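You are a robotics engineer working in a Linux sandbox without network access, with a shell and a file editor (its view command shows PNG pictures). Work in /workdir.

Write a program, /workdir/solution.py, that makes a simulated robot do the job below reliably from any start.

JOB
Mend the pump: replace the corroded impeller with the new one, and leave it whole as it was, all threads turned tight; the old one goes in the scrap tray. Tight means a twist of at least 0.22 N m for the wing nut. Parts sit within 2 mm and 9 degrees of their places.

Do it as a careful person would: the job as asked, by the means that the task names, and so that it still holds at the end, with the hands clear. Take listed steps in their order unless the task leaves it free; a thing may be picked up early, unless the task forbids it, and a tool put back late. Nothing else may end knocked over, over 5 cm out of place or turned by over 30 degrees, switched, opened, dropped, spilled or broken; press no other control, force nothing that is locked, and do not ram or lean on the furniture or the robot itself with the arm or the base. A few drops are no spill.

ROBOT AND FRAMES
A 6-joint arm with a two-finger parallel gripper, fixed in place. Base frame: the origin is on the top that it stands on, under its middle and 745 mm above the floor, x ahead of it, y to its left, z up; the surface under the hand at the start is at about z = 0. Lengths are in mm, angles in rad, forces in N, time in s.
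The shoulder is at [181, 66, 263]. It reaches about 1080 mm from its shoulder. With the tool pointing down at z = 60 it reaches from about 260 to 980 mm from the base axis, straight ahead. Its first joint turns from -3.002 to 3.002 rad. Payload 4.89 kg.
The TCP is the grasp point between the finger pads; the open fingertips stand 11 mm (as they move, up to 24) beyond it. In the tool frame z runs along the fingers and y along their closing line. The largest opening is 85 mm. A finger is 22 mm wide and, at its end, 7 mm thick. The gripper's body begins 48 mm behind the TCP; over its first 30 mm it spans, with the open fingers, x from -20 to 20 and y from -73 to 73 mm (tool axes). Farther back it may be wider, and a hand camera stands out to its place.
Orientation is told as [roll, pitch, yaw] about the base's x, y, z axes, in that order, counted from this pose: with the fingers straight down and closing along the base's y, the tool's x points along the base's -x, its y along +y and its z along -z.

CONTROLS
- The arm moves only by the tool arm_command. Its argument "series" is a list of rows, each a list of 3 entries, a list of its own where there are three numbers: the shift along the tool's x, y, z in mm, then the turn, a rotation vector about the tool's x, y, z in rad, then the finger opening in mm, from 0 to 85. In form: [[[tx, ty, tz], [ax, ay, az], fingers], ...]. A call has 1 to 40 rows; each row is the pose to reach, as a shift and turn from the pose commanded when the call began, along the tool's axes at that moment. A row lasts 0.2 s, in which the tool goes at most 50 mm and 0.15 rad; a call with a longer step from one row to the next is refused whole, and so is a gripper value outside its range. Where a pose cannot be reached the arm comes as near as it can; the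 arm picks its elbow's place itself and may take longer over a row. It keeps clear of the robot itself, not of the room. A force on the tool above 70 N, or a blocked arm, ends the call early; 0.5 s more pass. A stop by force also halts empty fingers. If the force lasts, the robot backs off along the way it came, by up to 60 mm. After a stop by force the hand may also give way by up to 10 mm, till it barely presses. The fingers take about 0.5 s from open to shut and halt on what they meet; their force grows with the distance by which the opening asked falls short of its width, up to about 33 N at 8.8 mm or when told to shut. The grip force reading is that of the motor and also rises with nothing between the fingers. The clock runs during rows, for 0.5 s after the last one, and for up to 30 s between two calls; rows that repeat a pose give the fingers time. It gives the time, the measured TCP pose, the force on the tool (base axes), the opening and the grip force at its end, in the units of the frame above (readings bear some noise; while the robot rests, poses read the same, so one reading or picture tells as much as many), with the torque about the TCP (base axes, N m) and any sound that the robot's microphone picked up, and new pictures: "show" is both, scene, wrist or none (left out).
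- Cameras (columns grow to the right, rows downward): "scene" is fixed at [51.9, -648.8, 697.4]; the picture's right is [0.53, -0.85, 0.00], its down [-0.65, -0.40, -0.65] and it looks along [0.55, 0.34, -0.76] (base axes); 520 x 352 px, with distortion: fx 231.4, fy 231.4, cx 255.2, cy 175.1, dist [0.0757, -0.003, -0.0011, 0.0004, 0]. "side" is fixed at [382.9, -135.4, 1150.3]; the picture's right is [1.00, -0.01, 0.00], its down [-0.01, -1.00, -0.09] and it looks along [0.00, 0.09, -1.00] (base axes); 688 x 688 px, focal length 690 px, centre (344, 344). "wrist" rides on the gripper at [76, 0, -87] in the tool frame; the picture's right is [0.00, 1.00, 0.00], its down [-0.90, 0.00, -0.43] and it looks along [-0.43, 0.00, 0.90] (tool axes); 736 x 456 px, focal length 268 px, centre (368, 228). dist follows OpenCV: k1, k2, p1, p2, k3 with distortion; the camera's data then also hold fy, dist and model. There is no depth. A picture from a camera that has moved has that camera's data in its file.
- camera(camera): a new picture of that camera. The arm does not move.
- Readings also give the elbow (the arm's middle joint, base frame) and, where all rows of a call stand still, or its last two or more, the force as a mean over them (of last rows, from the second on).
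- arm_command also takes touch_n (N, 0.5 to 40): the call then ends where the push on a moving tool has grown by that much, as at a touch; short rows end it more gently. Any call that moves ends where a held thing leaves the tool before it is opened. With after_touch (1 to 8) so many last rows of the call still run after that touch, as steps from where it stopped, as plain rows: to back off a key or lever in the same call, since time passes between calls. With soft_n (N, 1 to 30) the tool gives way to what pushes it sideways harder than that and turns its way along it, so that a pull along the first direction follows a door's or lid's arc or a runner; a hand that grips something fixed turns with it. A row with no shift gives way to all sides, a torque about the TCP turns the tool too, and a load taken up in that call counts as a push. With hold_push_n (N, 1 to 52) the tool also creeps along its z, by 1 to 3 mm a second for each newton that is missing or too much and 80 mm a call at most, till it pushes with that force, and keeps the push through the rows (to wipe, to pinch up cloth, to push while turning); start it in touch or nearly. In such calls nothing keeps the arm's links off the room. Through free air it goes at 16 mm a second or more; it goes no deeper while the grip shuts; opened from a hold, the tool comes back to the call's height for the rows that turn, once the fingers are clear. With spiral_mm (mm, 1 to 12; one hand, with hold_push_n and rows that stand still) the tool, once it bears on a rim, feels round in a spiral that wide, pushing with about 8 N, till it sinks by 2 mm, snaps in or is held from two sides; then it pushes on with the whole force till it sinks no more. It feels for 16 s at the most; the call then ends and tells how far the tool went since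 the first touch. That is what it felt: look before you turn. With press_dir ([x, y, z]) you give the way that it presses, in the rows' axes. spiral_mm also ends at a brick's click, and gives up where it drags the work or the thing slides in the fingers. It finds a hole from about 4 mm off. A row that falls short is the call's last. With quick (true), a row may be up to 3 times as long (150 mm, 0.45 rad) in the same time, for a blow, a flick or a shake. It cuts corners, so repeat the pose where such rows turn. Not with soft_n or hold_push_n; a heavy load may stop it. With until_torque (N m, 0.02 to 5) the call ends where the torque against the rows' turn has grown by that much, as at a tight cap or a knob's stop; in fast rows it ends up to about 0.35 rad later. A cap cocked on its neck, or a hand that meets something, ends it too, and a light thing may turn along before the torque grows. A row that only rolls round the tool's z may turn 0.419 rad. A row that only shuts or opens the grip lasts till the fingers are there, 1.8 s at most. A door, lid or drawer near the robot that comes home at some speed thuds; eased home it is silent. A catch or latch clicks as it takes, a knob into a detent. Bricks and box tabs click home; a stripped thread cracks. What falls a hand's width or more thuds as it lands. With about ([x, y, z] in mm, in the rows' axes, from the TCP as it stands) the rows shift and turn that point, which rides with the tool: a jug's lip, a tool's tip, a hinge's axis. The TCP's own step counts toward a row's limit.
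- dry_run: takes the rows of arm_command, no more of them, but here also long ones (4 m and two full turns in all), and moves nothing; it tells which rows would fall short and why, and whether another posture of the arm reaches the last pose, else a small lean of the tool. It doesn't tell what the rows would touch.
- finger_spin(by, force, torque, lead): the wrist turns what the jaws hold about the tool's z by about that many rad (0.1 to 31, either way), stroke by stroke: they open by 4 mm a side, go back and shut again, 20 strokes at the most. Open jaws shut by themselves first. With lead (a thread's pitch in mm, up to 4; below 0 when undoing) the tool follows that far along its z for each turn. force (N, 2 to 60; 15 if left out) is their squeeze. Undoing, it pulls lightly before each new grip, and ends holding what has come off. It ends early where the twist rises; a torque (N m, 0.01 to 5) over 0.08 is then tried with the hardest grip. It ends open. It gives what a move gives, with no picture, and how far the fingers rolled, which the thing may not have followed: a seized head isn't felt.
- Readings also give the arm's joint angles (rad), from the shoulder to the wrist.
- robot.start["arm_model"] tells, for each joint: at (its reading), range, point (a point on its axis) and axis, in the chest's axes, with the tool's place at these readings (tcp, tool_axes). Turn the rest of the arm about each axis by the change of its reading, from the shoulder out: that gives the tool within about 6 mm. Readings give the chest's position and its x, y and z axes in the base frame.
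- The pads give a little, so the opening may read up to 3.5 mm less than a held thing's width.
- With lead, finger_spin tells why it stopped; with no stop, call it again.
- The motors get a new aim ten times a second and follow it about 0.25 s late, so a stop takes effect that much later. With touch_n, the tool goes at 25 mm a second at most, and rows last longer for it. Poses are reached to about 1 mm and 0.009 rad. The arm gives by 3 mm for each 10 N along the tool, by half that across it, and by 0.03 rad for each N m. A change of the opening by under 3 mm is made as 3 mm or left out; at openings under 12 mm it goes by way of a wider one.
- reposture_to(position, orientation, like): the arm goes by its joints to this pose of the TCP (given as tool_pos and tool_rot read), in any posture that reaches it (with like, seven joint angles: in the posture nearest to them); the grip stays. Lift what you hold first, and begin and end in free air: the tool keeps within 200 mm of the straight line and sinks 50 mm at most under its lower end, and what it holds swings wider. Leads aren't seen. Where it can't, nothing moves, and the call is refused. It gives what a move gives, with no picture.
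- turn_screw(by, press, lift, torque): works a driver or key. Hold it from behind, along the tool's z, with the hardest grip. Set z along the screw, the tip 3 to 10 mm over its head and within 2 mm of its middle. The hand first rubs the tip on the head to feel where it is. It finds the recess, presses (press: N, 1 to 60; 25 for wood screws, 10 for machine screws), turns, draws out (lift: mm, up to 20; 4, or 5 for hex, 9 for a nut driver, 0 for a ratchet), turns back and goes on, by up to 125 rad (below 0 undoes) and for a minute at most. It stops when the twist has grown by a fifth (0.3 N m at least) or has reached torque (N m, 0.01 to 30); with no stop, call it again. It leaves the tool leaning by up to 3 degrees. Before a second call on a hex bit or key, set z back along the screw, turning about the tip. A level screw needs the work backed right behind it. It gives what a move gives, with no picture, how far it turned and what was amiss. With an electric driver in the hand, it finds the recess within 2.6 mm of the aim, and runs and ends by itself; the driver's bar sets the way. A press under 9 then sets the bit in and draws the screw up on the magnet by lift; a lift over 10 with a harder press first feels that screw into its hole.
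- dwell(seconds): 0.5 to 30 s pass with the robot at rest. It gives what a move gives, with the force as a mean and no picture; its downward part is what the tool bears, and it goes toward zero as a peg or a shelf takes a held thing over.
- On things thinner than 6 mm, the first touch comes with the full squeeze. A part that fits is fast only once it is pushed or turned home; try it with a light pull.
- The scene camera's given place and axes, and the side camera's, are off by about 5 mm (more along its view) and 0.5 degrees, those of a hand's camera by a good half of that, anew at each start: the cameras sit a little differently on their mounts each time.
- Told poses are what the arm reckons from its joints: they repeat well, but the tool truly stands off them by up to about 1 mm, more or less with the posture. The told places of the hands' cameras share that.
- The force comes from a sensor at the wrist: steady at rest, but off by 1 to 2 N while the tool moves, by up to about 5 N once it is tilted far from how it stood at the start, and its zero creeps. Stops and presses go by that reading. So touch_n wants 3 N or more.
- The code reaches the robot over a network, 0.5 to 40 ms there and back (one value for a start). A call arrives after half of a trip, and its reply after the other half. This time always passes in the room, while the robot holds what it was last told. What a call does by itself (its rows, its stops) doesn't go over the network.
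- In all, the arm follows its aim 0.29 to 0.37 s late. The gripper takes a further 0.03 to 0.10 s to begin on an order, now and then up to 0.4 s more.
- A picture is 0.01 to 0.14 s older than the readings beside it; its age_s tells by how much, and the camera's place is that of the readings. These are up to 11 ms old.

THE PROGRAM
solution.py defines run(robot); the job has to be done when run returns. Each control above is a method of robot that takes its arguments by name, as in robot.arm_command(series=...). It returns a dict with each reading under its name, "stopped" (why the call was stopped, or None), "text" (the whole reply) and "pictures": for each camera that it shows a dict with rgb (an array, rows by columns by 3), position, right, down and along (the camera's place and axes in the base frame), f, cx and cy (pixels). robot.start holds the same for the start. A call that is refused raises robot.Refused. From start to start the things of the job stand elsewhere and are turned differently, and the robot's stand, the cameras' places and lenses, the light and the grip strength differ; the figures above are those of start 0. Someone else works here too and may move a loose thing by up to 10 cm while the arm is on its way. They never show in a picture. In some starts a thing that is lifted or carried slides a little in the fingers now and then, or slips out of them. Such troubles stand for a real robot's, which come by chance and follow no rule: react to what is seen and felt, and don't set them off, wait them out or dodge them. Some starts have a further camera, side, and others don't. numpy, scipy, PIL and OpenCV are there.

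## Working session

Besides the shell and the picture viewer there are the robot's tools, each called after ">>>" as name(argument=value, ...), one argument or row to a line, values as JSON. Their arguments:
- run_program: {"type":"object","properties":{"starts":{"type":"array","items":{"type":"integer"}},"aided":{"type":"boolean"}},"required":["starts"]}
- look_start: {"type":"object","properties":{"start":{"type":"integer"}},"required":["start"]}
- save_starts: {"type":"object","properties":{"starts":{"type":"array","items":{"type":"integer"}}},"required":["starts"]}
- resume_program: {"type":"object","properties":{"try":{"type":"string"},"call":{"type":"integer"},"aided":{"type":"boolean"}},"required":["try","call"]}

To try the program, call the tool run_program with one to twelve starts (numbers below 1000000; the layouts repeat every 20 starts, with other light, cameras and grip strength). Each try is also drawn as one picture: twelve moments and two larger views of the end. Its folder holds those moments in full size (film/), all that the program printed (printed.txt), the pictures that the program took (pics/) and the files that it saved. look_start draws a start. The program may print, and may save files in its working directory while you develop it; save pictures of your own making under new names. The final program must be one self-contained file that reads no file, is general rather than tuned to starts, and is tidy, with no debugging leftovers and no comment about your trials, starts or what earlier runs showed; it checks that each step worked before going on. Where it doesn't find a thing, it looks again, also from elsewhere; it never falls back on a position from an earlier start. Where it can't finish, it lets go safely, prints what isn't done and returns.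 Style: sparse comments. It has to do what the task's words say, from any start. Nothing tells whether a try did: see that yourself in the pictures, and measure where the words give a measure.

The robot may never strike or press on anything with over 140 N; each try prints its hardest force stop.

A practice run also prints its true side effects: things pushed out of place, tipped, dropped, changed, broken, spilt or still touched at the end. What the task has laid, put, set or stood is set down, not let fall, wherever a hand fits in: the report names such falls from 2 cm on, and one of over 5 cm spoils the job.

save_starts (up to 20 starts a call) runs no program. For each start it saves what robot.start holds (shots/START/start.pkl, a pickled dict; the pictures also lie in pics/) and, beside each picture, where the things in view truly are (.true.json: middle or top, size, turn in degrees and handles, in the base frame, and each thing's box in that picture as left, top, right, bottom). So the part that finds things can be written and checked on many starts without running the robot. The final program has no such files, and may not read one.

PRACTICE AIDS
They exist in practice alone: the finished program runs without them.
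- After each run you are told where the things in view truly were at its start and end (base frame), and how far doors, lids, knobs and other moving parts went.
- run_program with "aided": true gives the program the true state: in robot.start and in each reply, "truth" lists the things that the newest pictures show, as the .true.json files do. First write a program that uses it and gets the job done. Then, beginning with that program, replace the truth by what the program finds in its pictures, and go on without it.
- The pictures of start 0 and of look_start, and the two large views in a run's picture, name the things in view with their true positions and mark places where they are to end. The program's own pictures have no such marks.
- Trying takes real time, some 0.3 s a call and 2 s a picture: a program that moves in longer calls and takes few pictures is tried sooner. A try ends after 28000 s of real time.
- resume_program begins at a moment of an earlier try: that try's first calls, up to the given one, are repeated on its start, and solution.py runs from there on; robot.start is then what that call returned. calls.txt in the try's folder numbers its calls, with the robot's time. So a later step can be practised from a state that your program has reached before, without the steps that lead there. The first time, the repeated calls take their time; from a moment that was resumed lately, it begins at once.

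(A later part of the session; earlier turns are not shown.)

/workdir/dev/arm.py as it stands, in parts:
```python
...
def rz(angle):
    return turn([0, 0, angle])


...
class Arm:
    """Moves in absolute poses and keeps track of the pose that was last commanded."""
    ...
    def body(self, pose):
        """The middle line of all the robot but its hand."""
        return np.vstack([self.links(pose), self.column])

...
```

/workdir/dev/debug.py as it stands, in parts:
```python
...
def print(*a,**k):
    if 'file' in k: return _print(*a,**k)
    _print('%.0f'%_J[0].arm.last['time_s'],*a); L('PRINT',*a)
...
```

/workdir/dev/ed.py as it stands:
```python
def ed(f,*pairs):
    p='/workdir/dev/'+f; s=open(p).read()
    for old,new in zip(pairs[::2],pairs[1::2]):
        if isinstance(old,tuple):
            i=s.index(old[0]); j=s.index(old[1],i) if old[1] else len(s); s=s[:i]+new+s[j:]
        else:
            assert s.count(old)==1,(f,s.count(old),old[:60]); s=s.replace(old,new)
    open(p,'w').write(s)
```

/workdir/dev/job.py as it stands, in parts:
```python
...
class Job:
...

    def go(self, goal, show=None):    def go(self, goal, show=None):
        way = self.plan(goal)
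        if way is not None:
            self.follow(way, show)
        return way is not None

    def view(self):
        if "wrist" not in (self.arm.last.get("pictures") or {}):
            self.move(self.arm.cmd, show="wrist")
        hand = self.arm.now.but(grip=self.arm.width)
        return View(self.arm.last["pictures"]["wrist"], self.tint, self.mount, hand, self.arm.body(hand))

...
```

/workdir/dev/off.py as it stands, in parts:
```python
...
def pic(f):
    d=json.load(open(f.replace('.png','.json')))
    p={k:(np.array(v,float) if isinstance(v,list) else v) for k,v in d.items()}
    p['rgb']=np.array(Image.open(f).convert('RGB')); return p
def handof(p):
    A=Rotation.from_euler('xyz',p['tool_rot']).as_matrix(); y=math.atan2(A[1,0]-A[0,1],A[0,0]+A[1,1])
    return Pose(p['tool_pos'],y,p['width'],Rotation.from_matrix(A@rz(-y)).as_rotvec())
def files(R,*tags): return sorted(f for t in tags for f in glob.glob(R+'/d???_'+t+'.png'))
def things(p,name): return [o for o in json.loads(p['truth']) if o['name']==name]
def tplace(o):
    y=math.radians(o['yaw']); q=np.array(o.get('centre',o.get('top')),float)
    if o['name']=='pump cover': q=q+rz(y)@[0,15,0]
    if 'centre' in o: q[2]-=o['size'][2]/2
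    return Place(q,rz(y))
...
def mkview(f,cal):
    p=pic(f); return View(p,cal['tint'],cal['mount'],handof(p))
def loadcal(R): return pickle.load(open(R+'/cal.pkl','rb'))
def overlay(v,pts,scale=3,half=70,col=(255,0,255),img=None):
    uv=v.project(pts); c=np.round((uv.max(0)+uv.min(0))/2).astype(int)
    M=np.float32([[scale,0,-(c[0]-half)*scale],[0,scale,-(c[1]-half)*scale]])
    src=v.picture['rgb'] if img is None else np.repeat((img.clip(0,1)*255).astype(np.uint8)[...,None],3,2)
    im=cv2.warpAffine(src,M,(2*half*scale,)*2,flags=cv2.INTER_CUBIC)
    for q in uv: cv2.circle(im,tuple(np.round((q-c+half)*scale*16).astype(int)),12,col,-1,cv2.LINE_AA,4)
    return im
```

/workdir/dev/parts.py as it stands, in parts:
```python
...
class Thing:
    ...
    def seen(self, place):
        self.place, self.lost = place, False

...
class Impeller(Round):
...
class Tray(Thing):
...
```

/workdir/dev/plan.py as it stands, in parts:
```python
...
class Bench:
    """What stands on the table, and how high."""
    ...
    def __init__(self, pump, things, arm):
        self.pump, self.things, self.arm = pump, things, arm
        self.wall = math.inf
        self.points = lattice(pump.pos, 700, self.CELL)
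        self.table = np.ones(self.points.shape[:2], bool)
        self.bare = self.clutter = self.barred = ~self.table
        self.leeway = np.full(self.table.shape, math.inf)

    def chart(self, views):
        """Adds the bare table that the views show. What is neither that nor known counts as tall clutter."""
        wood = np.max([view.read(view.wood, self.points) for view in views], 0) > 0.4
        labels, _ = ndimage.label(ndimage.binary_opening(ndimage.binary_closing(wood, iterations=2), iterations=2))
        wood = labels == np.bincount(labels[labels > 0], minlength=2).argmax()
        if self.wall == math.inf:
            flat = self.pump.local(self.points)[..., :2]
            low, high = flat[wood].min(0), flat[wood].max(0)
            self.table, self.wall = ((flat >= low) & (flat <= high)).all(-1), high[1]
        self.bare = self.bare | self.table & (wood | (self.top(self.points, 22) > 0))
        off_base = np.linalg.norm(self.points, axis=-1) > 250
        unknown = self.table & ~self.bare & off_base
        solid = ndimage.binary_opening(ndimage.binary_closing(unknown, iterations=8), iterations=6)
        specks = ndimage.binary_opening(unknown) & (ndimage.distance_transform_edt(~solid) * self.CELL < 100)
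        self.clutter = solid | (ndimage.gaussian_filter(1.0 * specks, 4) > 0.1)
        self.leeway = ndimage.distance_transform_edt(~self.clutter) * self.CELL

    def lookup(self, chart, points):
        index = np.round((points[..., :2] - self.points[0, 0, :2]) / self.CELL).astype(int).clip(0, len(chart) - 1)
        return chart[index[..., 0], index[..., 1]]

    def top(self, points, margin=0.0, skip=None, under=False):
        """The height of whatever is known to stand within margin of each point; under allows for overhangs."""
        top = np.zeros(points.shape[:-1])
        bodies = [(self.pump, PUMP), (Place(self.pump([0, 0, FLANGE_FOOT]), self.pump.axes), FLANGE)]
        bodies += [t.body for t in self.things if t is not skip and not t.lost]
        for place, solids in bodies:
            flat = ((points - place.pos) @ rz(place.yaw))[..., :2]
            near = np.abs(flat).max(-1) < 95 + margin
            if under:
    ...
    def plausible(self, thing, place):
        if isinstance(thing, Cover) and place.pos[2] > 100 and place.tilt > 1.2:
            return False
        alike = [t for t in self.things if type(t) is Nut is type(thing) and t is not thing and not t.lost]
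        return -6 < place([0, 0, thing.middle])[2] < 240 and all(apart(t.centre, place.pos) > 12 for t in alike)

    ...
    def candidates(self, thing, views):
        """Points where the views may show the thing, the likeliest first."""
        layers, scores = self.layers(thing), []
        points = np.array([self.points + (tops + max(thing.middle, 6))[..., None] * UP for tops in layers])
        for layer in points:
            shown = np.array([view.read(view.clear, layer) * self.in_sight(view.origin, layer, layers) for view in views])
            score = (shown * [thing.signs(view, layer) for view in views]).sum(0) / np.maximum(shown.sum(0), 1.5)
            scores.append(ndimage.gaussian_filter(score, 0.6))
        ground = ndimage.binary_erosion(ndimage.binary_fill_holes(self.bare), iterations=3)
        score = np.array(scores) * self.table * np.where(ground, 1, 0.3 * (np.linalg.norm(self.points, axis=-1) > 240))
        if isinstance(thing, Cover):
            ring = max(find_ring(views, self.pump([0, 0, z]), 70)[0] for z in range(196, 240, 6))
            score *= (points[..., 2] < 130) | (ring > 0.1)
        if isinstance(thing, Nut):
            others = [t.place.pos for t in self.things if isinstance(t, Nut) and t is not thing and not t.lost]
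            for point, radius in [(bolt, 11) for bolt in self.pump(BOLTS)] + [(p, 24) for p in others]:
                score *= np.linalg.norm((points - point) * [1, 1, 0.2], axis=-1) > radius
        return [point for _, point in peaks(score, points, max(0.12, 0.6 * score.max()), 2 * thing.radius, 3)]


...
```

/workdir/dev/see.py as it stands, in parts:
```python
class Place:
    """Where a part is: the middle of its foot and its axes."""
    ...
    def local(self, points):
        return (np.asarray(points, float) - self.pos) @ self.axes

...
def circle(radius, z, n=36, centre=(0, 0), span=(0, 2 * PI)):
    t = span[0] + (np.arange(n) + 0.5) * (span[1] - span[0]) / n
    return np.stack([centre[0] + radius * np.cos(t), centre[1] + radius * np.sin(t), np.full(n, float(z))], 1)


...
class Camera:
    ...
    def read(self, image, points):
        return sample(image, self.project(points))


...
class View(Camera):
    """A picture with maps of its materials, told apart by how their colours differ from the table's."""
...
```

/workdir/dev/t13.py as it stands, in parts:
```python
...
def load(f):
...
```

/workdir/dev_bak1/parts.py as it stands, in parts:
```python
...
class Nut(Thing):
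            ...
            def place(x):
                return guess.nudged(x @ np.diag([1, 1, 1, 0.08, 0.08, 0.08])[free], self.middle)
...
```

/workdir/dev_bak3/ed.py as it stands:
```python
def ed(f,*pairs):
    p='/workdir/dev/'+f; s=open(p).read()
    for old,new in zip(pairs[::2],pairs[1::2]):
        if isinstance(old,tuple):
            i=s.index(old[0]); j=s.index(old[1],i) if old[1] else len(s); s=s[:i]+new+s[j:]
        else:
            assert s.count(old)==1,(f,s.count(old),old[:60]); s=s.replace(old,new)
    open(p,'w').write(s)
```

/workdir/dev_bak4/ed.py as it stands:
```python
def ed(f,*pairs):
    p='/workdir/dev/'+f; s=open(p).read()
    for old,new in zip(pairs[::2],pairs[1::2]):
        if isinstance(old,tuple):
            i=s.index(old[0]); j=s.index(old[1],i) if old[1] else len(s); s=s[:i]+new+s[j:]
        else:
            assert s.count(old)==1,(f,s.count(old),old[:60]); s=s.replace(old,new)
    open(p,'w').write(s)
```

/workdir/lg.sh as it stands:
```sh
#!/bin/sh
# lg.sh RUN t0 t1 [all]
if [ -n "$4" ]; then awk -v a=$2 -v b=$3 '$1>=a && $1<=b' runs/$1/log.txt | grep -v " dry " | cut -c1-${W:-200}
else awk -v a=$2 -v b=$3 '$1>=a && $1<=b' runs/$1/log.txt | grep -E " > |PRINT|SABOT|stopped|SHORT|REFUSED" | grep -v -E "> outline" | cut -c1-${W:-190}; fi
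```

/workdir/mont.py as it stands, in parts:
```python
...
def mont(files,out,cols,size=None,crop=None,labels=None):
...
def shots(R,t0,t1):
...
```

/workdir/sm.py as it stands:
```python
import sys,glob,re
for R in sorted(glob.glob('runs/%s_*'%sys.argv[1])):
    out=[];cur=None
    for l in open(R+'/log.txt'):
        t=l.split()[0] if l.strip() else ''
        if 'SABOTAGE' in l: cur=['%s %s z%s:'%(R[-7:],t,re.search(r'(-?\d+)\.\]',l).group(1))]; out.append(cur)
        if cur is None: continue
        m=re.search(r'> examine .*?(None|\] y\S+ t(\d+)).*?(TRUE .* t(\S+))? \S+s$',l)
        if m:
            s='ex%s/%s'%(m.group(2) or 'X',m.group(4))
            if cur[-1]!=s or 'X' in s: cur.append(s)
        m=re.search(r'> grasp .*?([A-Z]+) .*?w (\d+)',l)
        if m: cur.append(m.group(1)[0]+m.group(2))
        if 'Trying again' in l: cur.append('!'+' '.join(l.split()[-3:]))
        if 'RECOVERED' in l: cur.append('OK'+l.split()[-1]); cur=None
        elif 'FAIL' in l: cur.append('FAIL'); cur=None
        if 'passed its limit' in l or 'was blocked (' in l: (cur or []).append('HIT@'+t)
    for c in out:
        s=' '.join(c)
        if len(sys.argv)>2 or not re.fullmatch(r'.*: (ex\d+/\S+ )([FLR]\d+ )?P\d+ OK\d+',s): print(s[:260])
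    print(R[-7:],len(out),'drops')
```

```bash
cd /workdir; cat dev/off.py; cat dev/t13.py; cat mont.py; ls runs | tail -50 | tr '\n' ' '; ls runs/032_start9 | head -30 | tr '\n' ' '
```

```text
import sys,json,glob,time,os,pickle
sys.path.insert(0,'/workdir')
from PIL import Image
from mont import mont
for part in ('arm','see','parts','plan'):
    if os.path.exists('/workdir/dev/%s.py'%part): exec(open('/workdir/dev/%s.py'%part).read())
np.set_printoptions(precision=2,suppress=True,linewidth=200)
def pic(f):
    d=json.load(open(f.replace('.png','.json')))
    p={k:(np.array(v,float) if isinstance(v,list) else v) for k,v in d.items()}
    p['rgb']=np.array(Image.open(f).convert('RGB')); return p
def handof(p):
    A=Rotation.from_euler('xyz',p['tool_rot']).as_matrix(); y=math.atan2(A[1,0]-A[0,1],A[0,0]+A[1,1])
    return Pose(p['tool_pos'],y,p['width'],Rotation.from_matrix(A@rz(-y)).as_rotvec())
def files(R,*tags): return sorted(f for t in tags for f in glob.glob(R+'/d???_'+t+'.png'))
def things(p,name): return [o for o in json.loads(p['truth']) if o['name']==name]
def tplace(o):
    y=math.radians(o['yaw']); q=np.array(o.get('centre',o.get('top')),float)
    if o['name']=='pump cover': q=q+rz(y)@[0,15,0]
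    if 'centre' in o: q[2]-=o['size'][2]/2
    return Place(q,rz(y))
RUNS=sorted(glob.glob('/workdir/runs/01[567]_*'))
def mkview(f,cal):
    p=pic(f); return View(p,cal['tint'],cal['mount'],handof(p))
def loadcal(R): return pickle.load(open(R+'/cal.pkl','rb'))
def overlay(v,pts,scale=3,half=70,col=(255,0,255),img=None):
    uv=v.project(pts); c=np.round((uv.max(0)+uv.min(0))/2).astype(int)
    M=np.float32([[scale,0,-(c[0]-half)*scale],[0,scale,-(c[1]-half)*scale]])
    src=v.picture['rgb'] if img is None else np.repeat((img.clip(0,1)*255).astype(np.uint8)[...,None],3,2)
    im=cv2.warpAffine(src,M,(2*half*scale,)*2,flags=cv2.INTER_CUBIC)
    for q in uv: cv2.circle(im,tuple(np.round((q-c+half)*scale*16).astype(int)),12,col,-1,cv2.LINE_AA,4)
    return im
# replay examine from ex*.pkl: python3 t13.py name-filter glob...   (SHOW=1 draws)
exec(open('/workdir/dev/off.py').read())
import re,multiprocessing as mp
TN={'cover':'pump cover','scrap tray':'scrap tray inside'}
def mk(name):
    return Nut(name) if 'nut' in name else Cover(name) if name=='cover' else Tray(name) if 'tray' in name else Impeller(name,'green' if 'corr' in name else 'brass')
def load(f):
    R=os.path.dirname(f); e=pickle.load(open(f,'rb')); cal=loadcal(R)
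    vs=[mkview(glob.glob(R+'/'+t+'_*.png')[0],cal) for t in e['tags']]
    ths=[]
    for n,p in e['things']:
        x=mk(n); ths.append(x)
        if p is not None: x.seen(Place(*p))
    th=[x for x in ths if x.name==e['name']][0]
    return R,e,vs,th,Bench(Place(cal['c'],rz(cal['yaw'])),ths,None)
def truth(e,vs):
    nm=TN.get(e['name'],'wing nut' if 'nut' in e['name'] else e['name'])
    mine=[o for v in vs for o in json.loads(v.picture['truth']) if o['name']==nm]
    o=min(mine,key=lambda o:apart(o.get('centre',o.get('top')),e['point'])) if mine else None
    return nm,(o if o is not None and apart(o.get('centre',o.get('top')),e['point'])<45 else None)
LOG=[]
_m=Part.match
def m2(s,vs,*a,**k):
    r=_m(s,vs,*a,**k); LOG.append('m%.2f/t%.0f/k%.2f'%(r[1],math.degrees(r[0].tilt),s.marks(vs,r[0])))
    if os.environ.get('SHOW') and len(a)>2:
        ps=[Patch(s,v,r[0]([0,0,s.middle])) for v in vs]
        mont([cv2.resize(v.picture['rgb'],(560,347)) for v in vs]+[cv2.resize((np.dstack([q.shown,q.draw(r[0]),q.clear*.4])*255).astype(np.uint8),(347,347)) for q in ps],'/workdir/v/a.png',len(vs))
    return r
Part.match=m2
_fp=fit_place
def fit_place(*a):
    r=_fp(*a); LOG.append('s%.2f'%r[1]); return r
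def one(f):
    R,e,vs,th,b=load(f); nm,o=truth(e,vs); LOG.clear()
    t0=time.time(); r=th.examine(vs,e['point'],b,0); dt=time.time()-t0
    if r is not None and not b.plausible(th,r): r=None
    s='%s/%s %.0f %s n%d '%(os.path.basename(R),f[-9:-4],e['t'],th.name[:8],len(vs))
    if o:
        q=np.array(o.get('centre',o.get('top')),float); h={'wing nut':11,'pump cover':26,'scrap tray inside':4}.get(nm,12.5)
        err=99 if r is None else np.linalg.norm(r([0,-15 if nm=='pump cover' else 0,h])-q); te=99 if r is None else abs(math.degrees(r.tilt)-(o.get('tilt') or 0))
        s+='%s true %s t%s err %.1f tilt %s'%('ok ' if err<3.5 and te<9 else 'BAD',q,o.get('tilt'),err,None if r is None else round(math.degrees(r.tilt)))
    else: s+='%s false cand'%('ok ' if r is None else 'BAD')
    return s+' | '+' '.join(LOG)+' %.0fs'%dt
if __name__=='__main__':
    if sys.argv[1].endswith('.pkl'): print(one('/workdir/runs/'+sys.argv[1])); sys.exit()
    keep=[];seen=collections.Counter()
    for g in sys.argv[2:]:
        for f in sorted(glob.glob('/workdir/runs/'+g+'/ex*.pkl')):
            e=pickle.load(open(f,'rb'))
            if sys.argv[1] not in e['name']: continue
            k=(os.path.dirname(f),e['name'],tuple(np.round(e['point'][:2]/40))); seen[k]+=1
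            if seen[k]<=int(os.environ.get('N',1)): keep.append(f)
    with mp.Pool(2) as p:
        for s in p.imap(one,keep): print(s,flush=True)
import sys, numpy as np
from PIL import Image, ImageDraw
def mont(files,out,cols,size=None,crop=None,labels=None):
    ims=[]
    for i,f in enumerate(files):
        im=Image.open(f).convert('RGB') if isinstance(f,str) else Image.fromarray(f)
        if crop: im=im.crop(crop)
        if size: im=im.resize(size,Image.LANCZOS)
        ImageDraw.Draw(im).text((3,3),str(labels[i]) if labels else (f[-28:] if isinstance(f,str) else str(i)),fill=(255,255,0))
        ims.append(im)
    w=max(i.size[0] for i in ims);h=max(i.size[1] for i in ims)
    rows=(len(ims)+cols-1)//cols
    M=Image.new('RGB',(w*cols,h*rows))
    for i,im in enumerate(ims): M.paste(im,((i%cols)*w,(i//cols)*h))
    M.save(out)

def shots(R,t0,t1):
    import re
    out=[]
    for l in open('/workdir/runs/'+R+'/log.txt'):
        m=re.search(r'(d\d\d\d_\w+)',l)
        try: t=float(l.split()[0])
        except: continue
        if m and t0<=t<=t1: out.append('/workdir/runs/'+R+'/'+m.group(1)+'.png')
    return out
028_start1 028_start11 028_start13 028_start14 028_start15 028_start19 028_start3 028_start4 028_start6 028_start7 028_start8 029_start0 029_start1 029_start11 029_start12 029_start13 029_start14 029_start16 029_start19 029_start3 029_start4 029_start7 029_start8 030_start10 030_start12 030_start15 030_start16 030_start17 030_start18 030_start2 030_start3 030_start5 030_start6 030_start8 030_start9 031_start0 031_start16 032_start1 032_start12 032_start13 032_start15 032_start16 032_start17 032_start18 032_start3 032_start5 032_start6 032_start7 032_start9 x015_start16 cal.pkl calls.txt chart.png d000_survey.json d000_survey.png d001_look_round.json d001_look_round.png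 d002_look_round.json d002_look_round.png d003_look_round.json d003_look_round.png d004_survey.json d004_survey.png d005_survey.json d005_survey.png d006_survey.json d006_survey.png d007_survey.json d007_survey.png d008_survey.json d008_survey.png d009_over_nut.json d009_over_nut.png d010_take.json d010_take.png d011_take.json d011_take.png d012_take.json d012_take.png d013_look_round.json 
```

```bash
cd /workdir/dev; sed -i 's/    def go(self, goal, show=None):    def go(self, goal, show=None):/    def go(self, goal, show=None):/' job.py; cat > t14.py <<'EOF'
exec(open('/workdir/dev/off.py').read())
ims=[]
for R in ['032_start9','032_start17','032_start12']:
    R='/workdir/runs/'+R; cal=loadcal(R)
    for f in files(R,'look_round')[:3]:
        v=mkview(f,cal)
        ims.append(v.picture['rgb']); ims.append((np.dstack([v.wood,np.maximum.reduce([v.tan,v.brass,v.red]),np.maximum(v.blue,v.green)])*255).astype(np.uint8))
    print([o for o in json.loads(v.picture['truth']) if 'leaf' in o['name']])
mont(ims,'/workdir/v/a.png',6,(330,205))
EOF
python3 t14.py
```

```text
[]
[]
[]
```

View /workdir/v/a.png

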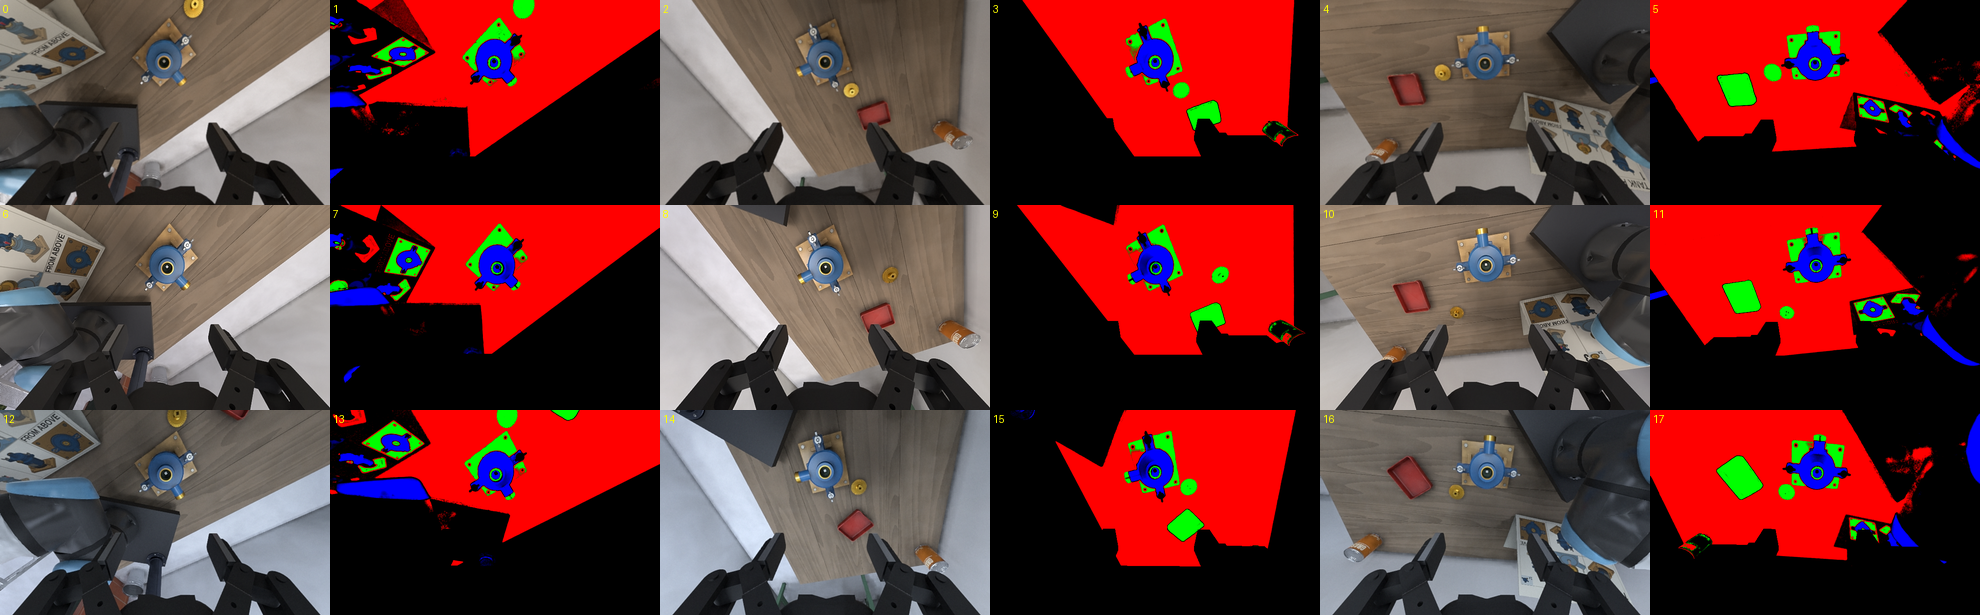

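```bash
cd /workdir/dev; cat > /tmp/x.py <<'EOF'
import sys; sys.path.insert(0,'/workdir/dev')
from ed import ed
ed('plan.py',
'''        self.bare = self.clutter = self.barred = ~self.table
''','''        self.bare = self.clutter = self.bulk = self.barred = ~self.table
''',
('''    def chart(self, views):''','''    def lookup('''),
'''    def chart(self, views):
        """Adds the bare table that the views show. What is neither that nor known counts as tall clutter."""
        woods = np.array([view.read(ndimage.grey_opening(view.wood, 4), self.points) for view in views])
        labels, _ = ndimage.label(ndimage.binary_opening(ndimage.binary_closing(woods.max(0) > 0.7), iterations=2))
        wood = labels == np.bincount(labels[labels > 0], minlength=2).argmax()
        known, off_base = self.top(self.points, 22) > 0, np.linalg.norm(self.points, axis=-1) > 250
        if self.wall == math.inf:
            flat = self.pump.local(self.points)[..., :2]
            low, high = flat[wood].min(0), flat[wood].max(0)
            self.table, self.wall = ((flat >= low) & (flat <= high)).all(-1), high[1]
            covered = ([view.read(view.clear, self.points) for view in views] - woods).max(0) > 0.3
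            self.bulk = self.hulls(covered & ndimage.binary_erosion(self.table, iterations=4) & off_base & ~known)
        self.bare = (self.bare | self.table & (wood | known)) & ~self.bulk
        unknown = self.table & ~self.bare & off_base
        solid = ndimage.binary_opening(ndimage.binary_closing(unknown, iterations=8), iterations=6)
        self.clutter = solid | ndimage.binary_dilation(self.bulk, iterations=4)
        self.leeway = ndimage.distance_transform_edt(~self.clutter) * self.CELL

    def hulls(self, chart):
        """The convex hulls of the patches that are too large to be one of the job's things."""
        solid = ndimage.binary_opening(ndimage.binary_closing(chart, iterations=2), iterations=8)
        labels, count = ndimage.label(ndimage.binary_dilation(solid, iterations=8, mask=chart | solid))
        hulls = np.zeros(chart.shape, np.uint8)
        for cells in (np.argwhere(labels == i + 1) for i in range(count)):
            if len(cells) * self.CELL ** 2 > 150 ** 2:
                cv2.fillConvexPoly(hulls, cv2.convexHull(np.int32(cells[:, ::-1])), 1)
        return hulls > 0

''',
'''        if isinstance(thing, Cover) and place.pos[2] > 100 and place.tilt > 1.2:
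''','''        if self.lookup(self.bulk, place.pos) or isinstance(thing, Cover) and place.pos[2] > 100 and place.tilt > 1.2:
''',
'''        score = np.array(scores) * self.table * np.where(ground, 1, 0.3 * (np.linalg.norm(self.points, axis=-1) > 240))
''','''        fringe = self.table & ~self.bulk & (np.linalg.norm(self.points, axis=-1) > 240)
        score = np.array(scores) * np.where(ground, 1, 0.3 * fringe)
''')
EOF
python3 /tmp/x.py; python3 - <<'EOF'
import json
print([ (o['name'],o.get('centre'),o.get('size'),o.get('yaw')) for o in json.load(open([f for f in __import__('glob').glob('/workdir/shots/9/pics/*scene*.true.json')][0]))['things']] if 0 else open(__import__('glob').glob('/workdir/shots/9/*/*scene*.true.json')[0]).read()[:1500])
EOF
```

```text
{"time_s": 0.0, "things": [{"name": "new impeller", "centre": [481.0, -398.0, 13.0], "size": [62.0, 62.0, 25.0], "yaw": 55.0, "tilt": 0, "foot_top_z": [0.0, 25.0], "box": [249, 260, 263, 275]}, {"name": "pump cover", "centre": [316.0, -320.0, 176.0], "size": [160.0, 122.0, 52.0], "yaw": -45.0, "tilt": 0, "foot_top_z": [150.0, 202.0], "box": [190, 272, 239, 318]}, {"name": "wing nut", "centre": [279.0, -262.0, 171.0], "size": [34.0, 15.0, 22.0], "yaw": -45.0, "tilt": 0, "foot_top_z": [160.0, 182.0], "box": [187, 293, 200, 301]}, {"name": "wing nut", "centre": [375.0, -358.0, 171.0], "size": [34.0, 15.0, 22.0], "yaw": -45.0, "tilt": 0, "foot_top_z": [160.0, 182.0], "box": [229, 273, 239, 281]}, {"name": "corroded impeller", "centre": [327.0, -310.0, 165.0], "size": [62.0, 62.0, 25.0], "yaw": -45.0, "tilt": 0, "foot_top_z": [152.0, 177.0], "box": [211, 282, 218, 289]}, {"name": "scrap tray inside", "top": [629.0, -467.0, 4.0], "size": [100.0, 120.0], "yaw": -45.0}, {"name": "scrap tray", "centre": [629.0, -467.0, 14.0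], "size": [110.0, 130.0, 28.0], "yaw": -45.0, "tilt": 0, "foot_top_z": [0.0, 28.0], "box": [265, 225, 297, 259]}]}
```

```bash
cd /workdir/dev; cat >> off.py <<'EOF'
class _R: pass
def mkarm(n):
    r=_R(); r.start=pickle.load(open('/workdir/shots/%d/start.pkl'%(n%40),'rb')); return Arm(r)
_arms={}
def mkview(f,cal):
    n=int(f.split('_start')[1].split('/')[0]); a=_arms.get(n) or _arms.setdefault(n,mkarm(n))
    p=pic(f); h=handof(p); return View(p,cal['tint'],cal['mount'],h,a.body(h))
EOF
cat > t14.py <<'EOF'
exec(open('/workdir/dev/off.py').read())
ims=[];lab=[];done=set()
for R in sorted(glob.glob('/workdir/runs/0[23]*_start*'),reverse=True):
    n=int(R.split('_start')[1])
    if n%20 in done or not os.path.exists(R+'/cal.pkl'): continue
    done.add(n%20); cal=loadcal(R); vs=[mkview(f,cal) for f in files(R,'look_round')[:3]]
    ths=[]
    for nm,x in (('scrap tray',Tray('t')),('new impeller',Impeller('n','brass'))):
        o=[o for v in vs for o in things(v.picture,nm)]
        if o: x.seen(tplace(o[0])); ths.append(x)
    b=Bench(Place(cal['c'],rz(cal['yaw'])),ths,None); t=time.time(); b.chart(vs); t=time.time()-t
    cl=np.array([v.read(v.clear,b.points) for v in vs]); rgb=np.array([[v.read(v.picture['rgb'][...,c].astype(np.float32),b.points) for c in range(3)] for v in vs])
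    im=(np.einsum('vcij,vij->ijc',rgb,cl)/(cl.sum(0)[...,None]+1e-3)).clip(0,255).astype(np.uint8).copy()
    for m,c in ((b.table,(0,0,255)),(b.clutter,(255,255,0)),(b.bulk,(255,0,0))):
        im[m&~ndimage.binary_erosion(m)]=c
    ims.append(im[15:-15,30:]); lab.append('%s %.1fs'%(os.path.basename(R),t))
mont(ims,'/workdir/v/a.png',5,(385,385),labels=lab)
EOF
python3 t14.py
```

```text
(no output)
```

View /workdir/v/a.png

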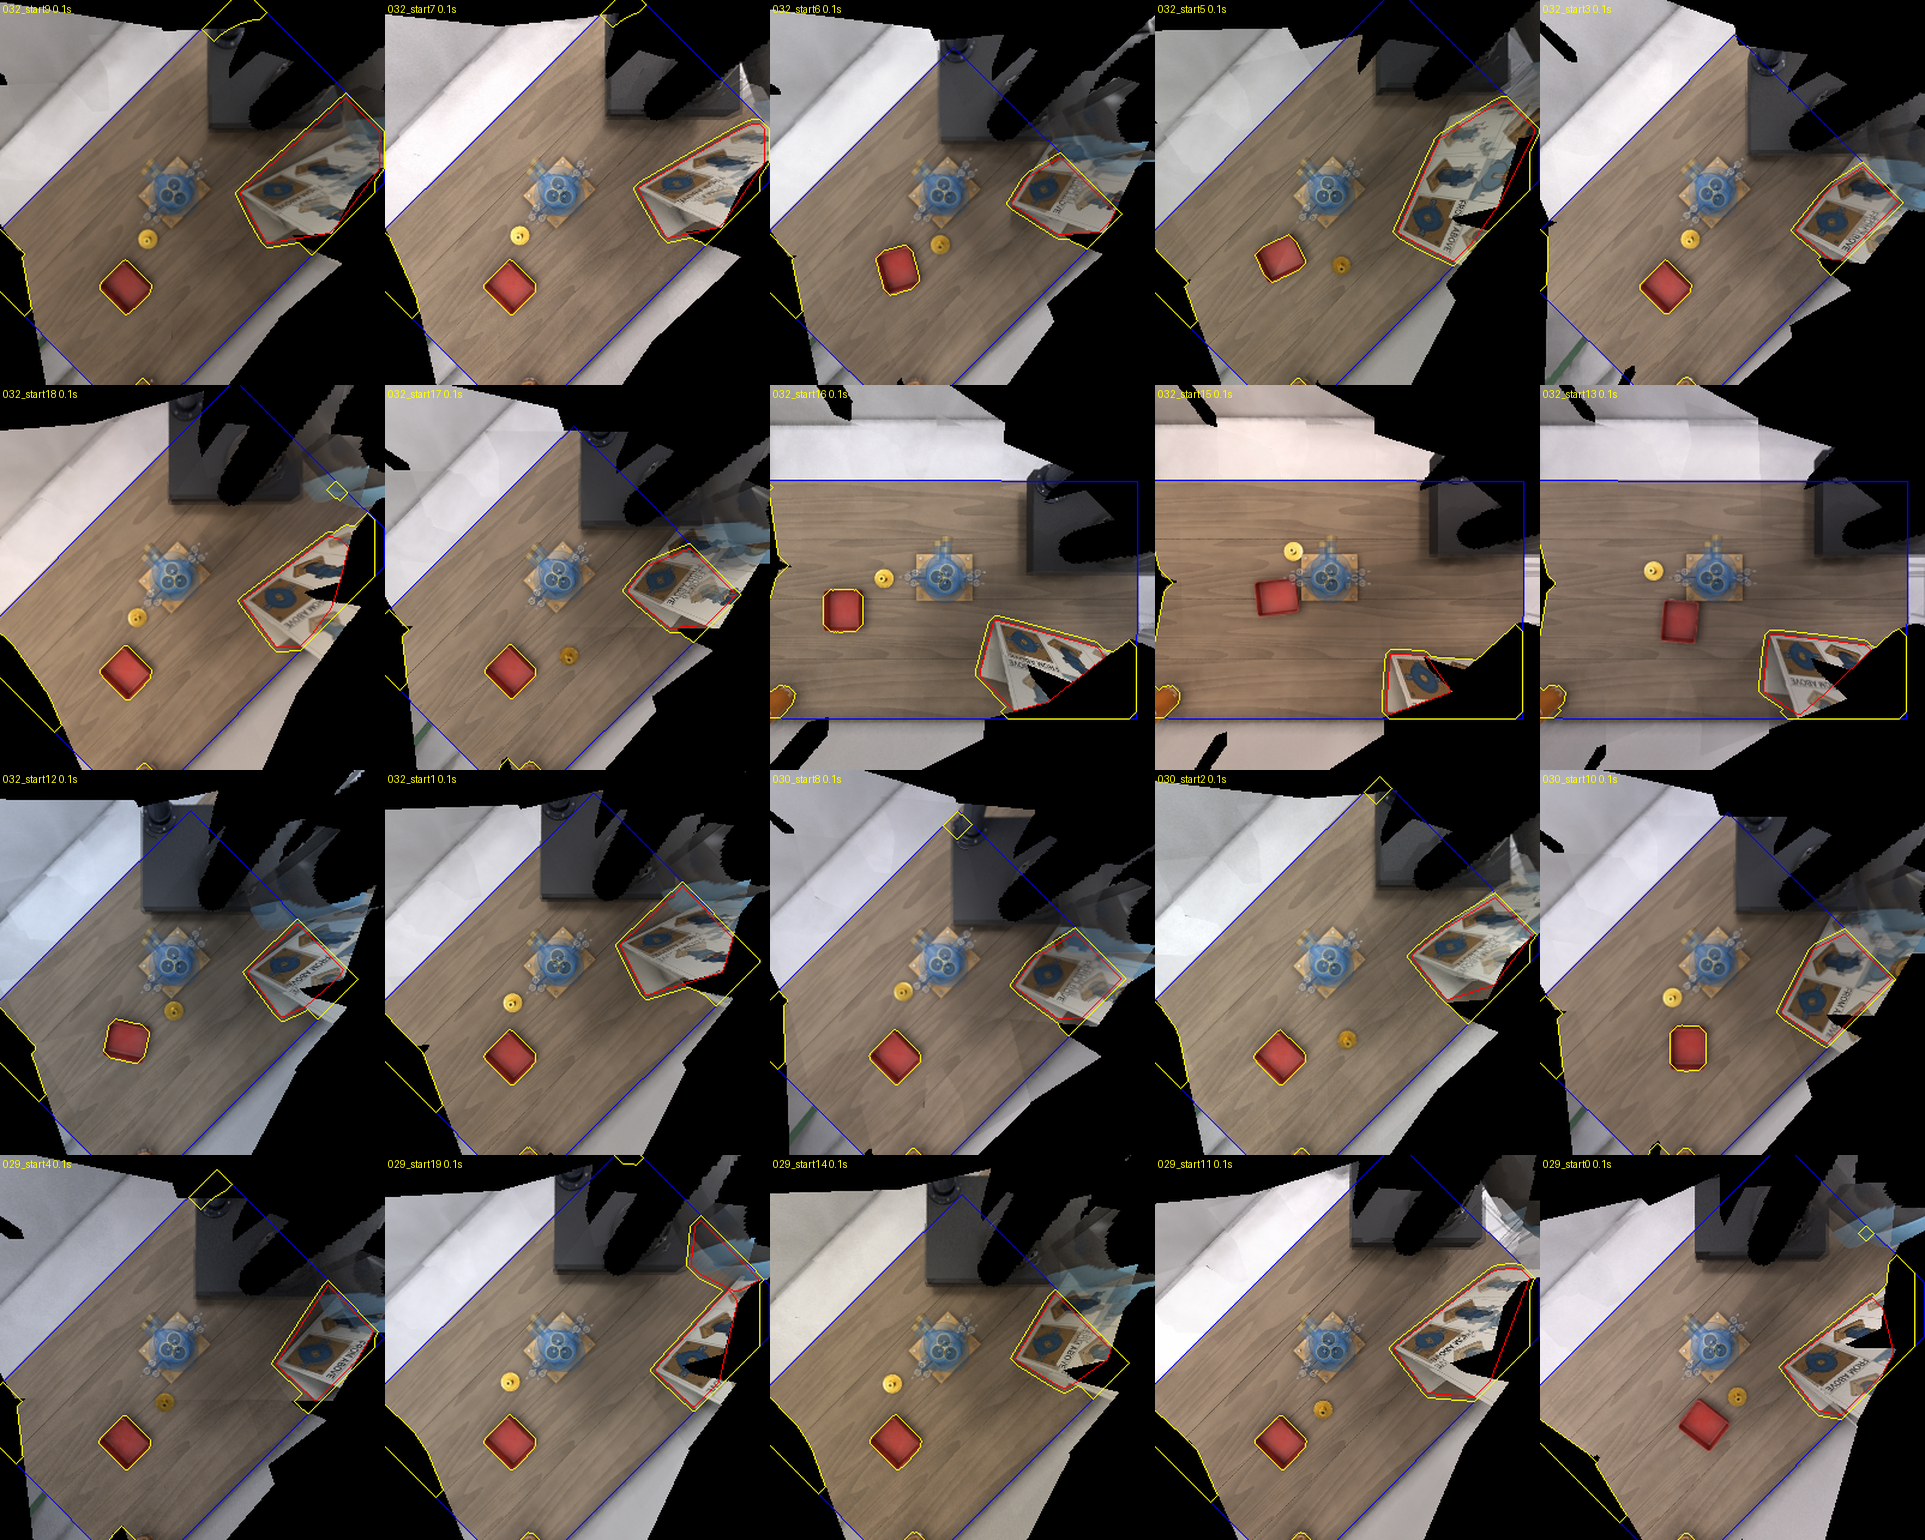

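```bash
cd /workdir; python3 sm.py 032 | cut -c1-220 | head -70
```

```text
_start1 181.8 z87: ex179/180 F15 !had been seen ex0/0 P4 OK144
_start1 406.5 z210: ex113/115 R29 !had been seen F33 !nut slipped out ex0/0 P4 OK177
_start1 6 drops
start12 287.6 z201: exX/0 exX/0 exX/0 exX/0 exX/0 exX/0 exX/0 exX/0 exX/0 exX/129 exX/0 exX/129 exX/0 exX/0 exX/0 exX/0 exX/0 exX/129 FAIL
start12 2 drops
start13 486.2 z200: ex90/90 F33 !nut slipped out ex86/90 F33 P4 OK151
start13 865.1 z222: ex178/180 R20 !first wing nut ex178/180 R15 !first wing nut ex90/90 F33 P4 OK218
start13 5 drops
start15 290.8 z127: ex90/90 R33 !second wing nut exX/0 ex90/90 R30 F33 !had been seen ex88/90 F33 !had been seen F33 F33 F33 !had been seen F33 !had been seen !had been seen ex89/90 F33 P4 OK501
start15 4 drops
start16 568.6 z211: ex42/43 R26 !had been seen ex88/90 F33 P4 OK184
start16 8 drops
start17 189.5 z211: ex0/0 R32 !had been seen P4 OK111
start17 424.7 z246: exX/115 exX/115 exX/0 exX/115 exX/115 exX/115 exX/115 exX/0 exX/115 exX/0 exX/0 exX/0 exX/0 exX/0 exX/0 exX/0 exX/0 ex94/0 !way was blocked !way was blocked !way was blocked !way was blocked !way was 
start17 3 drops
start18 481.8 z73: exX/0 ex0/0 P4 OK70
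start18 724.8 z210: ex0/0 F15 HIT@787.6 !way was blocked P4 OK89
start18 896.8 z140: ex112/115 R17 F33 !had been seen ex89/90 F33 P4 OK214
start18 10 drops
_start3 183.5 z146: ex178/180 R32 F15 F15 !had been seen ex0/0 P4 OK224
_start3 544.7 z175: ex178/180 F15 !had been seen !had been seen ex0/0 P4 OK148
_start3 837.0 z210: ex128/115 R34 HIT@915.1 !nut slipped out ex0/0 !the fingers' reach ex0/0 !the fingers' reach ex0/0 !the fingers' reach ex0/0 !the fingers' reach ex0/0 !the fingers' reach ex0/0 !the fingers' reach ex0
_start3 6 drops
_start5 504.3 z183: ex89/90 F33 !had been seen ex90/90 F33 P4 OK161
_start5 679.0 z210: ex0/0 R33 HIT@754.7 !way was blocked P4 OK103
_start5 8 drops
_start6 174.7 z148: ex111/115 R28 !had been seen ex91/90 F33 !had been seen F33 !had been seen P4 OK213
_start6 403.6 z61: ex0/0 P4 !had been seen ex0/0 P4 OK105
_start6 524.8 z201: ex0/0 !had been seen exX/0 ex0/0 !had been seen ex0/0 F33 P4 OK247
_start6 865.4 z56: ex114/115 F33 !had been seen ex89/90 F33 P4 OK146
_start6 4 drops
_start7 397.7 z208: ex89/90 R30 F33 P4 OK149
_start7 824.0 z179: ex179/180 F15 !had been seen ex0/0 P4 OK157
_start7 7 drops
_start9 249.2 z99: ex0/0 P4 !had been seen ex0/0 !had been seen ex0/0 F15 !had been seen HIT@456.9 !way was blocked ex0/0 P4 OK258
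_start9 525.9 z101: exX/0 ex0/0 R6 P4 OK111
_start9 4 drops
```

```bash
cd /workdir; W=230 ./lg.sh 032_start12 287 520 | grep -v "> match" | head -40; cd dev; N=3 OMP_NUM_THREADS=1 python3 t13.py nut '032_start12' '032_start17' | grep -v "ok  false" | cut -c1-200
```

```text
 287.6 #163 SABOTAGE first wing nut at [ 404. -163.  201.] 1 17
 310.0 #175   > candidates first wing nut [[180.0, 303.0, 9.0], [224.0, 255.0, 9.0], [64.0, 203.0, 9.0]] 2.7s
 332.1 #322   > examine first wing nut None TRUE [243.0, -85.0, 171.0] y-45.0 t0 3.8s
 357.2 #370   > examine first wing nut None TRUE [243.0, -85.0, 171.0] y-45.0 t0 6.7s
 404.9 #890   > candidates first wing nut [[224.0, 255.0, 9.0], [184.0, 299.0, 9.0], [64.0, 203.0, 9.0]] 2.0s
 423.6 #920   > examine first wing nut None TRUE [243.0, -85.0, 171.0] y-45.0 t0 4.1s
 445.2 #1046   > examine first wing nut None TRUE [243.0, -85.0, 171.0] y-45.0 t0 5.8s
 464.4 #1053   > examine first wing nut None TRUE [243.0, -85.0, 171.0] y-45.0 t0 11.2s
 495.1 #1065   > candidates first wing nut [[112.0, 51.0, 9.0], [248.0, 307.0, 9.0], [188.0, 295.0, 9.0]] 2.3s
 517.2 #1089   > examine first wing nut None TRUE [243.0, -85.0, 171.0] y-45.0 t0 3.2s
032_start12/ex001 225 first wi n3 ok  true [ 210. -225.   11.] t0 err 0.4 tilt 0 | m0.90/t1/k0.00 m0.90/t1/k0.00 m0.89/t0/k0.00 8s
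032_start17/ex001 228 second w n3 ok  true [ 319. -261.  181.] t0 err 2.1 tilt 0 | m0.90/t4/k0.00 m0.90/t4/k0.00 m0.89/t0/k0.00 7s
032_start17/ex002 356 second w n3 ok  true [ 466. -173.    7.] t90 err 0.9 tilt 87 | m0.97/t88/k0.00 m0.97/t87/k0.00 m0.50/t0/k0.00 6s
032_start17/ex020 1018 second w n3 BAD false cand | m0.74/t90/k0.00 m0.76/t94/k0.00 m0.68/t0/k0.00 5s
```

```bash
cd /workdir; cat dev/t11.py; W=230 ./lg.sh 032_start17 424 700 | grep -v "> match" | head -20
```

```text
# candidate scores on logged look_round triples
exec(open('/workdir/dev/t9.py').read().split("if __name__")[0])
def rounds(R):
    pics=[]
    for l in open(R+'/log.txt'):
        m=re.search(r' (d\d\d\d_\w+)',l)
        if m: pics.append(R+'/'+m.group(1)+'.png')
        m=re.search(r'> candidates (.*?) (\[.*\]) ',l)
        if m and float(l.split()[0])>60: yield R,l.split()[0],m.group(1),[p for p in pics[-3:] if 'round' in p]
_pk=peaks; last=[]
def peaks(*a):
    r=_pk(*a); last[:]=r; return r
def job(c):
    R,t,name,fs=c; cal=loadcal(R); vs=[mkview(f,cal) for f in fs]; th=mk(name); T={}
    for v in vs:
        for o in json.loads(v.picture['truth']): T[(o['name'],tuple(np.round(np.array(o.get('centre',o.get('top')))/5)))]=o
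    nm=TN.get(name,'wing nut' if 'nut' in name else name); eye=np.mean([v.picture['tool_pos'] for v in vs],0)
    mine=[o for o in T.values() if o['name']==nm]
    if not mine: return '%s %s %s not in view'%(R[-11:],t,name)
    o=min(mine,key=lambda o:apart(o.get('centre',o.get('top')),eye)); others=[]
    for q in T.values():
        n={'pump cover':'cover','scrap tray inside':'scrap tray'}.get(q['name'],q['name'])
        if q is o or n not in('cover','scrap tray','wing nut','new impeller','corroded impeller') or q['name']=='scrap tray': continue
        x=mk(n); p=tplace(q); p.pos[2]=0 if 'tray' in n else p.pos[2]; x.seen(p); others.append(x)
    b=Bench(Place(cal['c'],rz(cal['yaw'])),others+[th],None)
    b.chart([mkview(f,cal) for f in files(R,'look_round')[:3]]); b.chart(vs); b.candidates(th,vs)
    q=np.array(o.get('centre',o.get('top')),float)
    tr=[s for s,p in last if apart(p,q)<20+th.radius*.4]; fa=[(round(s,2),p.round().astype(int).tolist()) for s,p in last if apart(p,q)>=20+th.radius*.4]
    return '%s %s %s z%d t%s true %.2f false %s'%(R[-11:],t,name[:9],q[2],o.get('tilt'),max(tr+[0]),fa[:1])
if __name__=='__main__':
    cs=[];seen=set()
    for g in sys.argv[1:]:
        for R in sorted(glob.glob('/workdir/runs/'+g)):
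            for c in [c for c in rounds(R) if c[3]]:
                k=(c[0],c[2],tuple(np.round(np.array(pic(c[3][0])['tool_pos'][:2])/60)))
                if k not in seen: seen.add(k); cs.append(c)
    with mp.Pool(2) as p: out=p.map(job,cs)
    pickle.dump(out,open('/tmp/cands.pkl','wb'))
    for kind in ('nut','first win','second wi','cover','new imp','corroded'):
        rows=[s for s in out if ' '+kind in s and 'true' in s]
        if not rows: continue
        tr=np.array([float(s.split('true ')[1].split()[0]) for s in rows]); fa=np.array([eval(s.split('false ')[1])[0][0] if s.split('false ')[1]!='[]' else 0 for s in rows])
        print(kind,len(rows),'true',np.sort(tr).round(2)[:12],np.median(tr),'false',np.sort(fa)[::-1].round(2)[:8])
        for s,a,b in zip(rows,tr,fa):
            if a<b+.05: print('   ',s)
 424.7 #149 SABOTAGE second wing nut at [ 261. -256.  246.] 12 17
 449.1 #161   > candidates second wing nut [[219.0, -667.0, 9.0], [119.0, 41.0, 9.0], [303.0, -23.0, 9.0]] 2.5s
 469.1 #169   > examine second wing nut None TRUE [281.0, -345.0, 24.0] y-177.0 t115 8.0s
 499.6 #176   > examine second wing nut None TRUE [281.0, -345.0, 24.0] y-177.0 t115 3.3s
 529.9 #186   > examine second wing nut None TRUE [339.0, -322.0, 171.0] y-45.0 t0 5.3s
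 549.0 #192   > candidates second wing nut [[219.0, -667.0, 9.0], [119.0, 41.0, 9.0], [107.0, -75.0, 9.0]] 2.0s
 568.2 #200   > examine second wing nut None TRUE [281.0, -345.0, 24.0] y-177.0 t115 9.6s
 608.2 #213   > examine second wing nut None TRUE [281.0, -345.0, 24.0] y-177.0 t115 5.7s
 633.4 #230   > examine second wing nut None TRUE [281.0, -345.0, 24.0] y-177.0 t115 6.6s
 654.7 #236   > candidates second wing nut [[99.0, -191.0, 9.0], [171.0, 93.0, 9.0], [99.0, -83.0, 9.0]] 2.6s
 676.9 #263   > examine second wing nut None TRUE [281.0, -345.0, 24.0] y-177.0 t115 6.8s
```

```bash
cd /workdir/dev; cat > t15.py <<'EOF'
# t15.py RUN t0 t1 x y z : crops round a point, with steel map
exec(open('/workdir/dev/off.py').read())
from mont import shots
R=sys.argv[1]; cal=loadcal('/workdir/runs/'+R); q=np.array(list(map(float,sys.argv[4:7])))
ims=[];lab=[]
for f in shots(R,float(sys.argv[2]),float(sys.argv[3]))[:int(os.environ.get('N',12))]:
    v=mkview(f,cal); pts=q+circle(22,0,12)
    ims+=[overlay(v,pts,3,50),overlay(v,pts,3,50,img=getattr(v,os.environ.get('M','steel')))]; lab+=[f[-22:],'']
mont(ims,'/workdir/v/a.png',6,labels=lab)
EOF
N=6 python3 t15.py 032_start17 430 552 281 -345 24; cp ../v/a.png ../v/b.png;  N=6 python3 t15.py 032_start12 290 410 412 -142 9; python3 -c "
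import sys; sys.path.insert(0,'/workdir')
from mont import mont
mont(['/workdir/v/b.png','/workdir/v/a.png'],'/workdir/v/a.png',1)"
```

```text
(no output)
```

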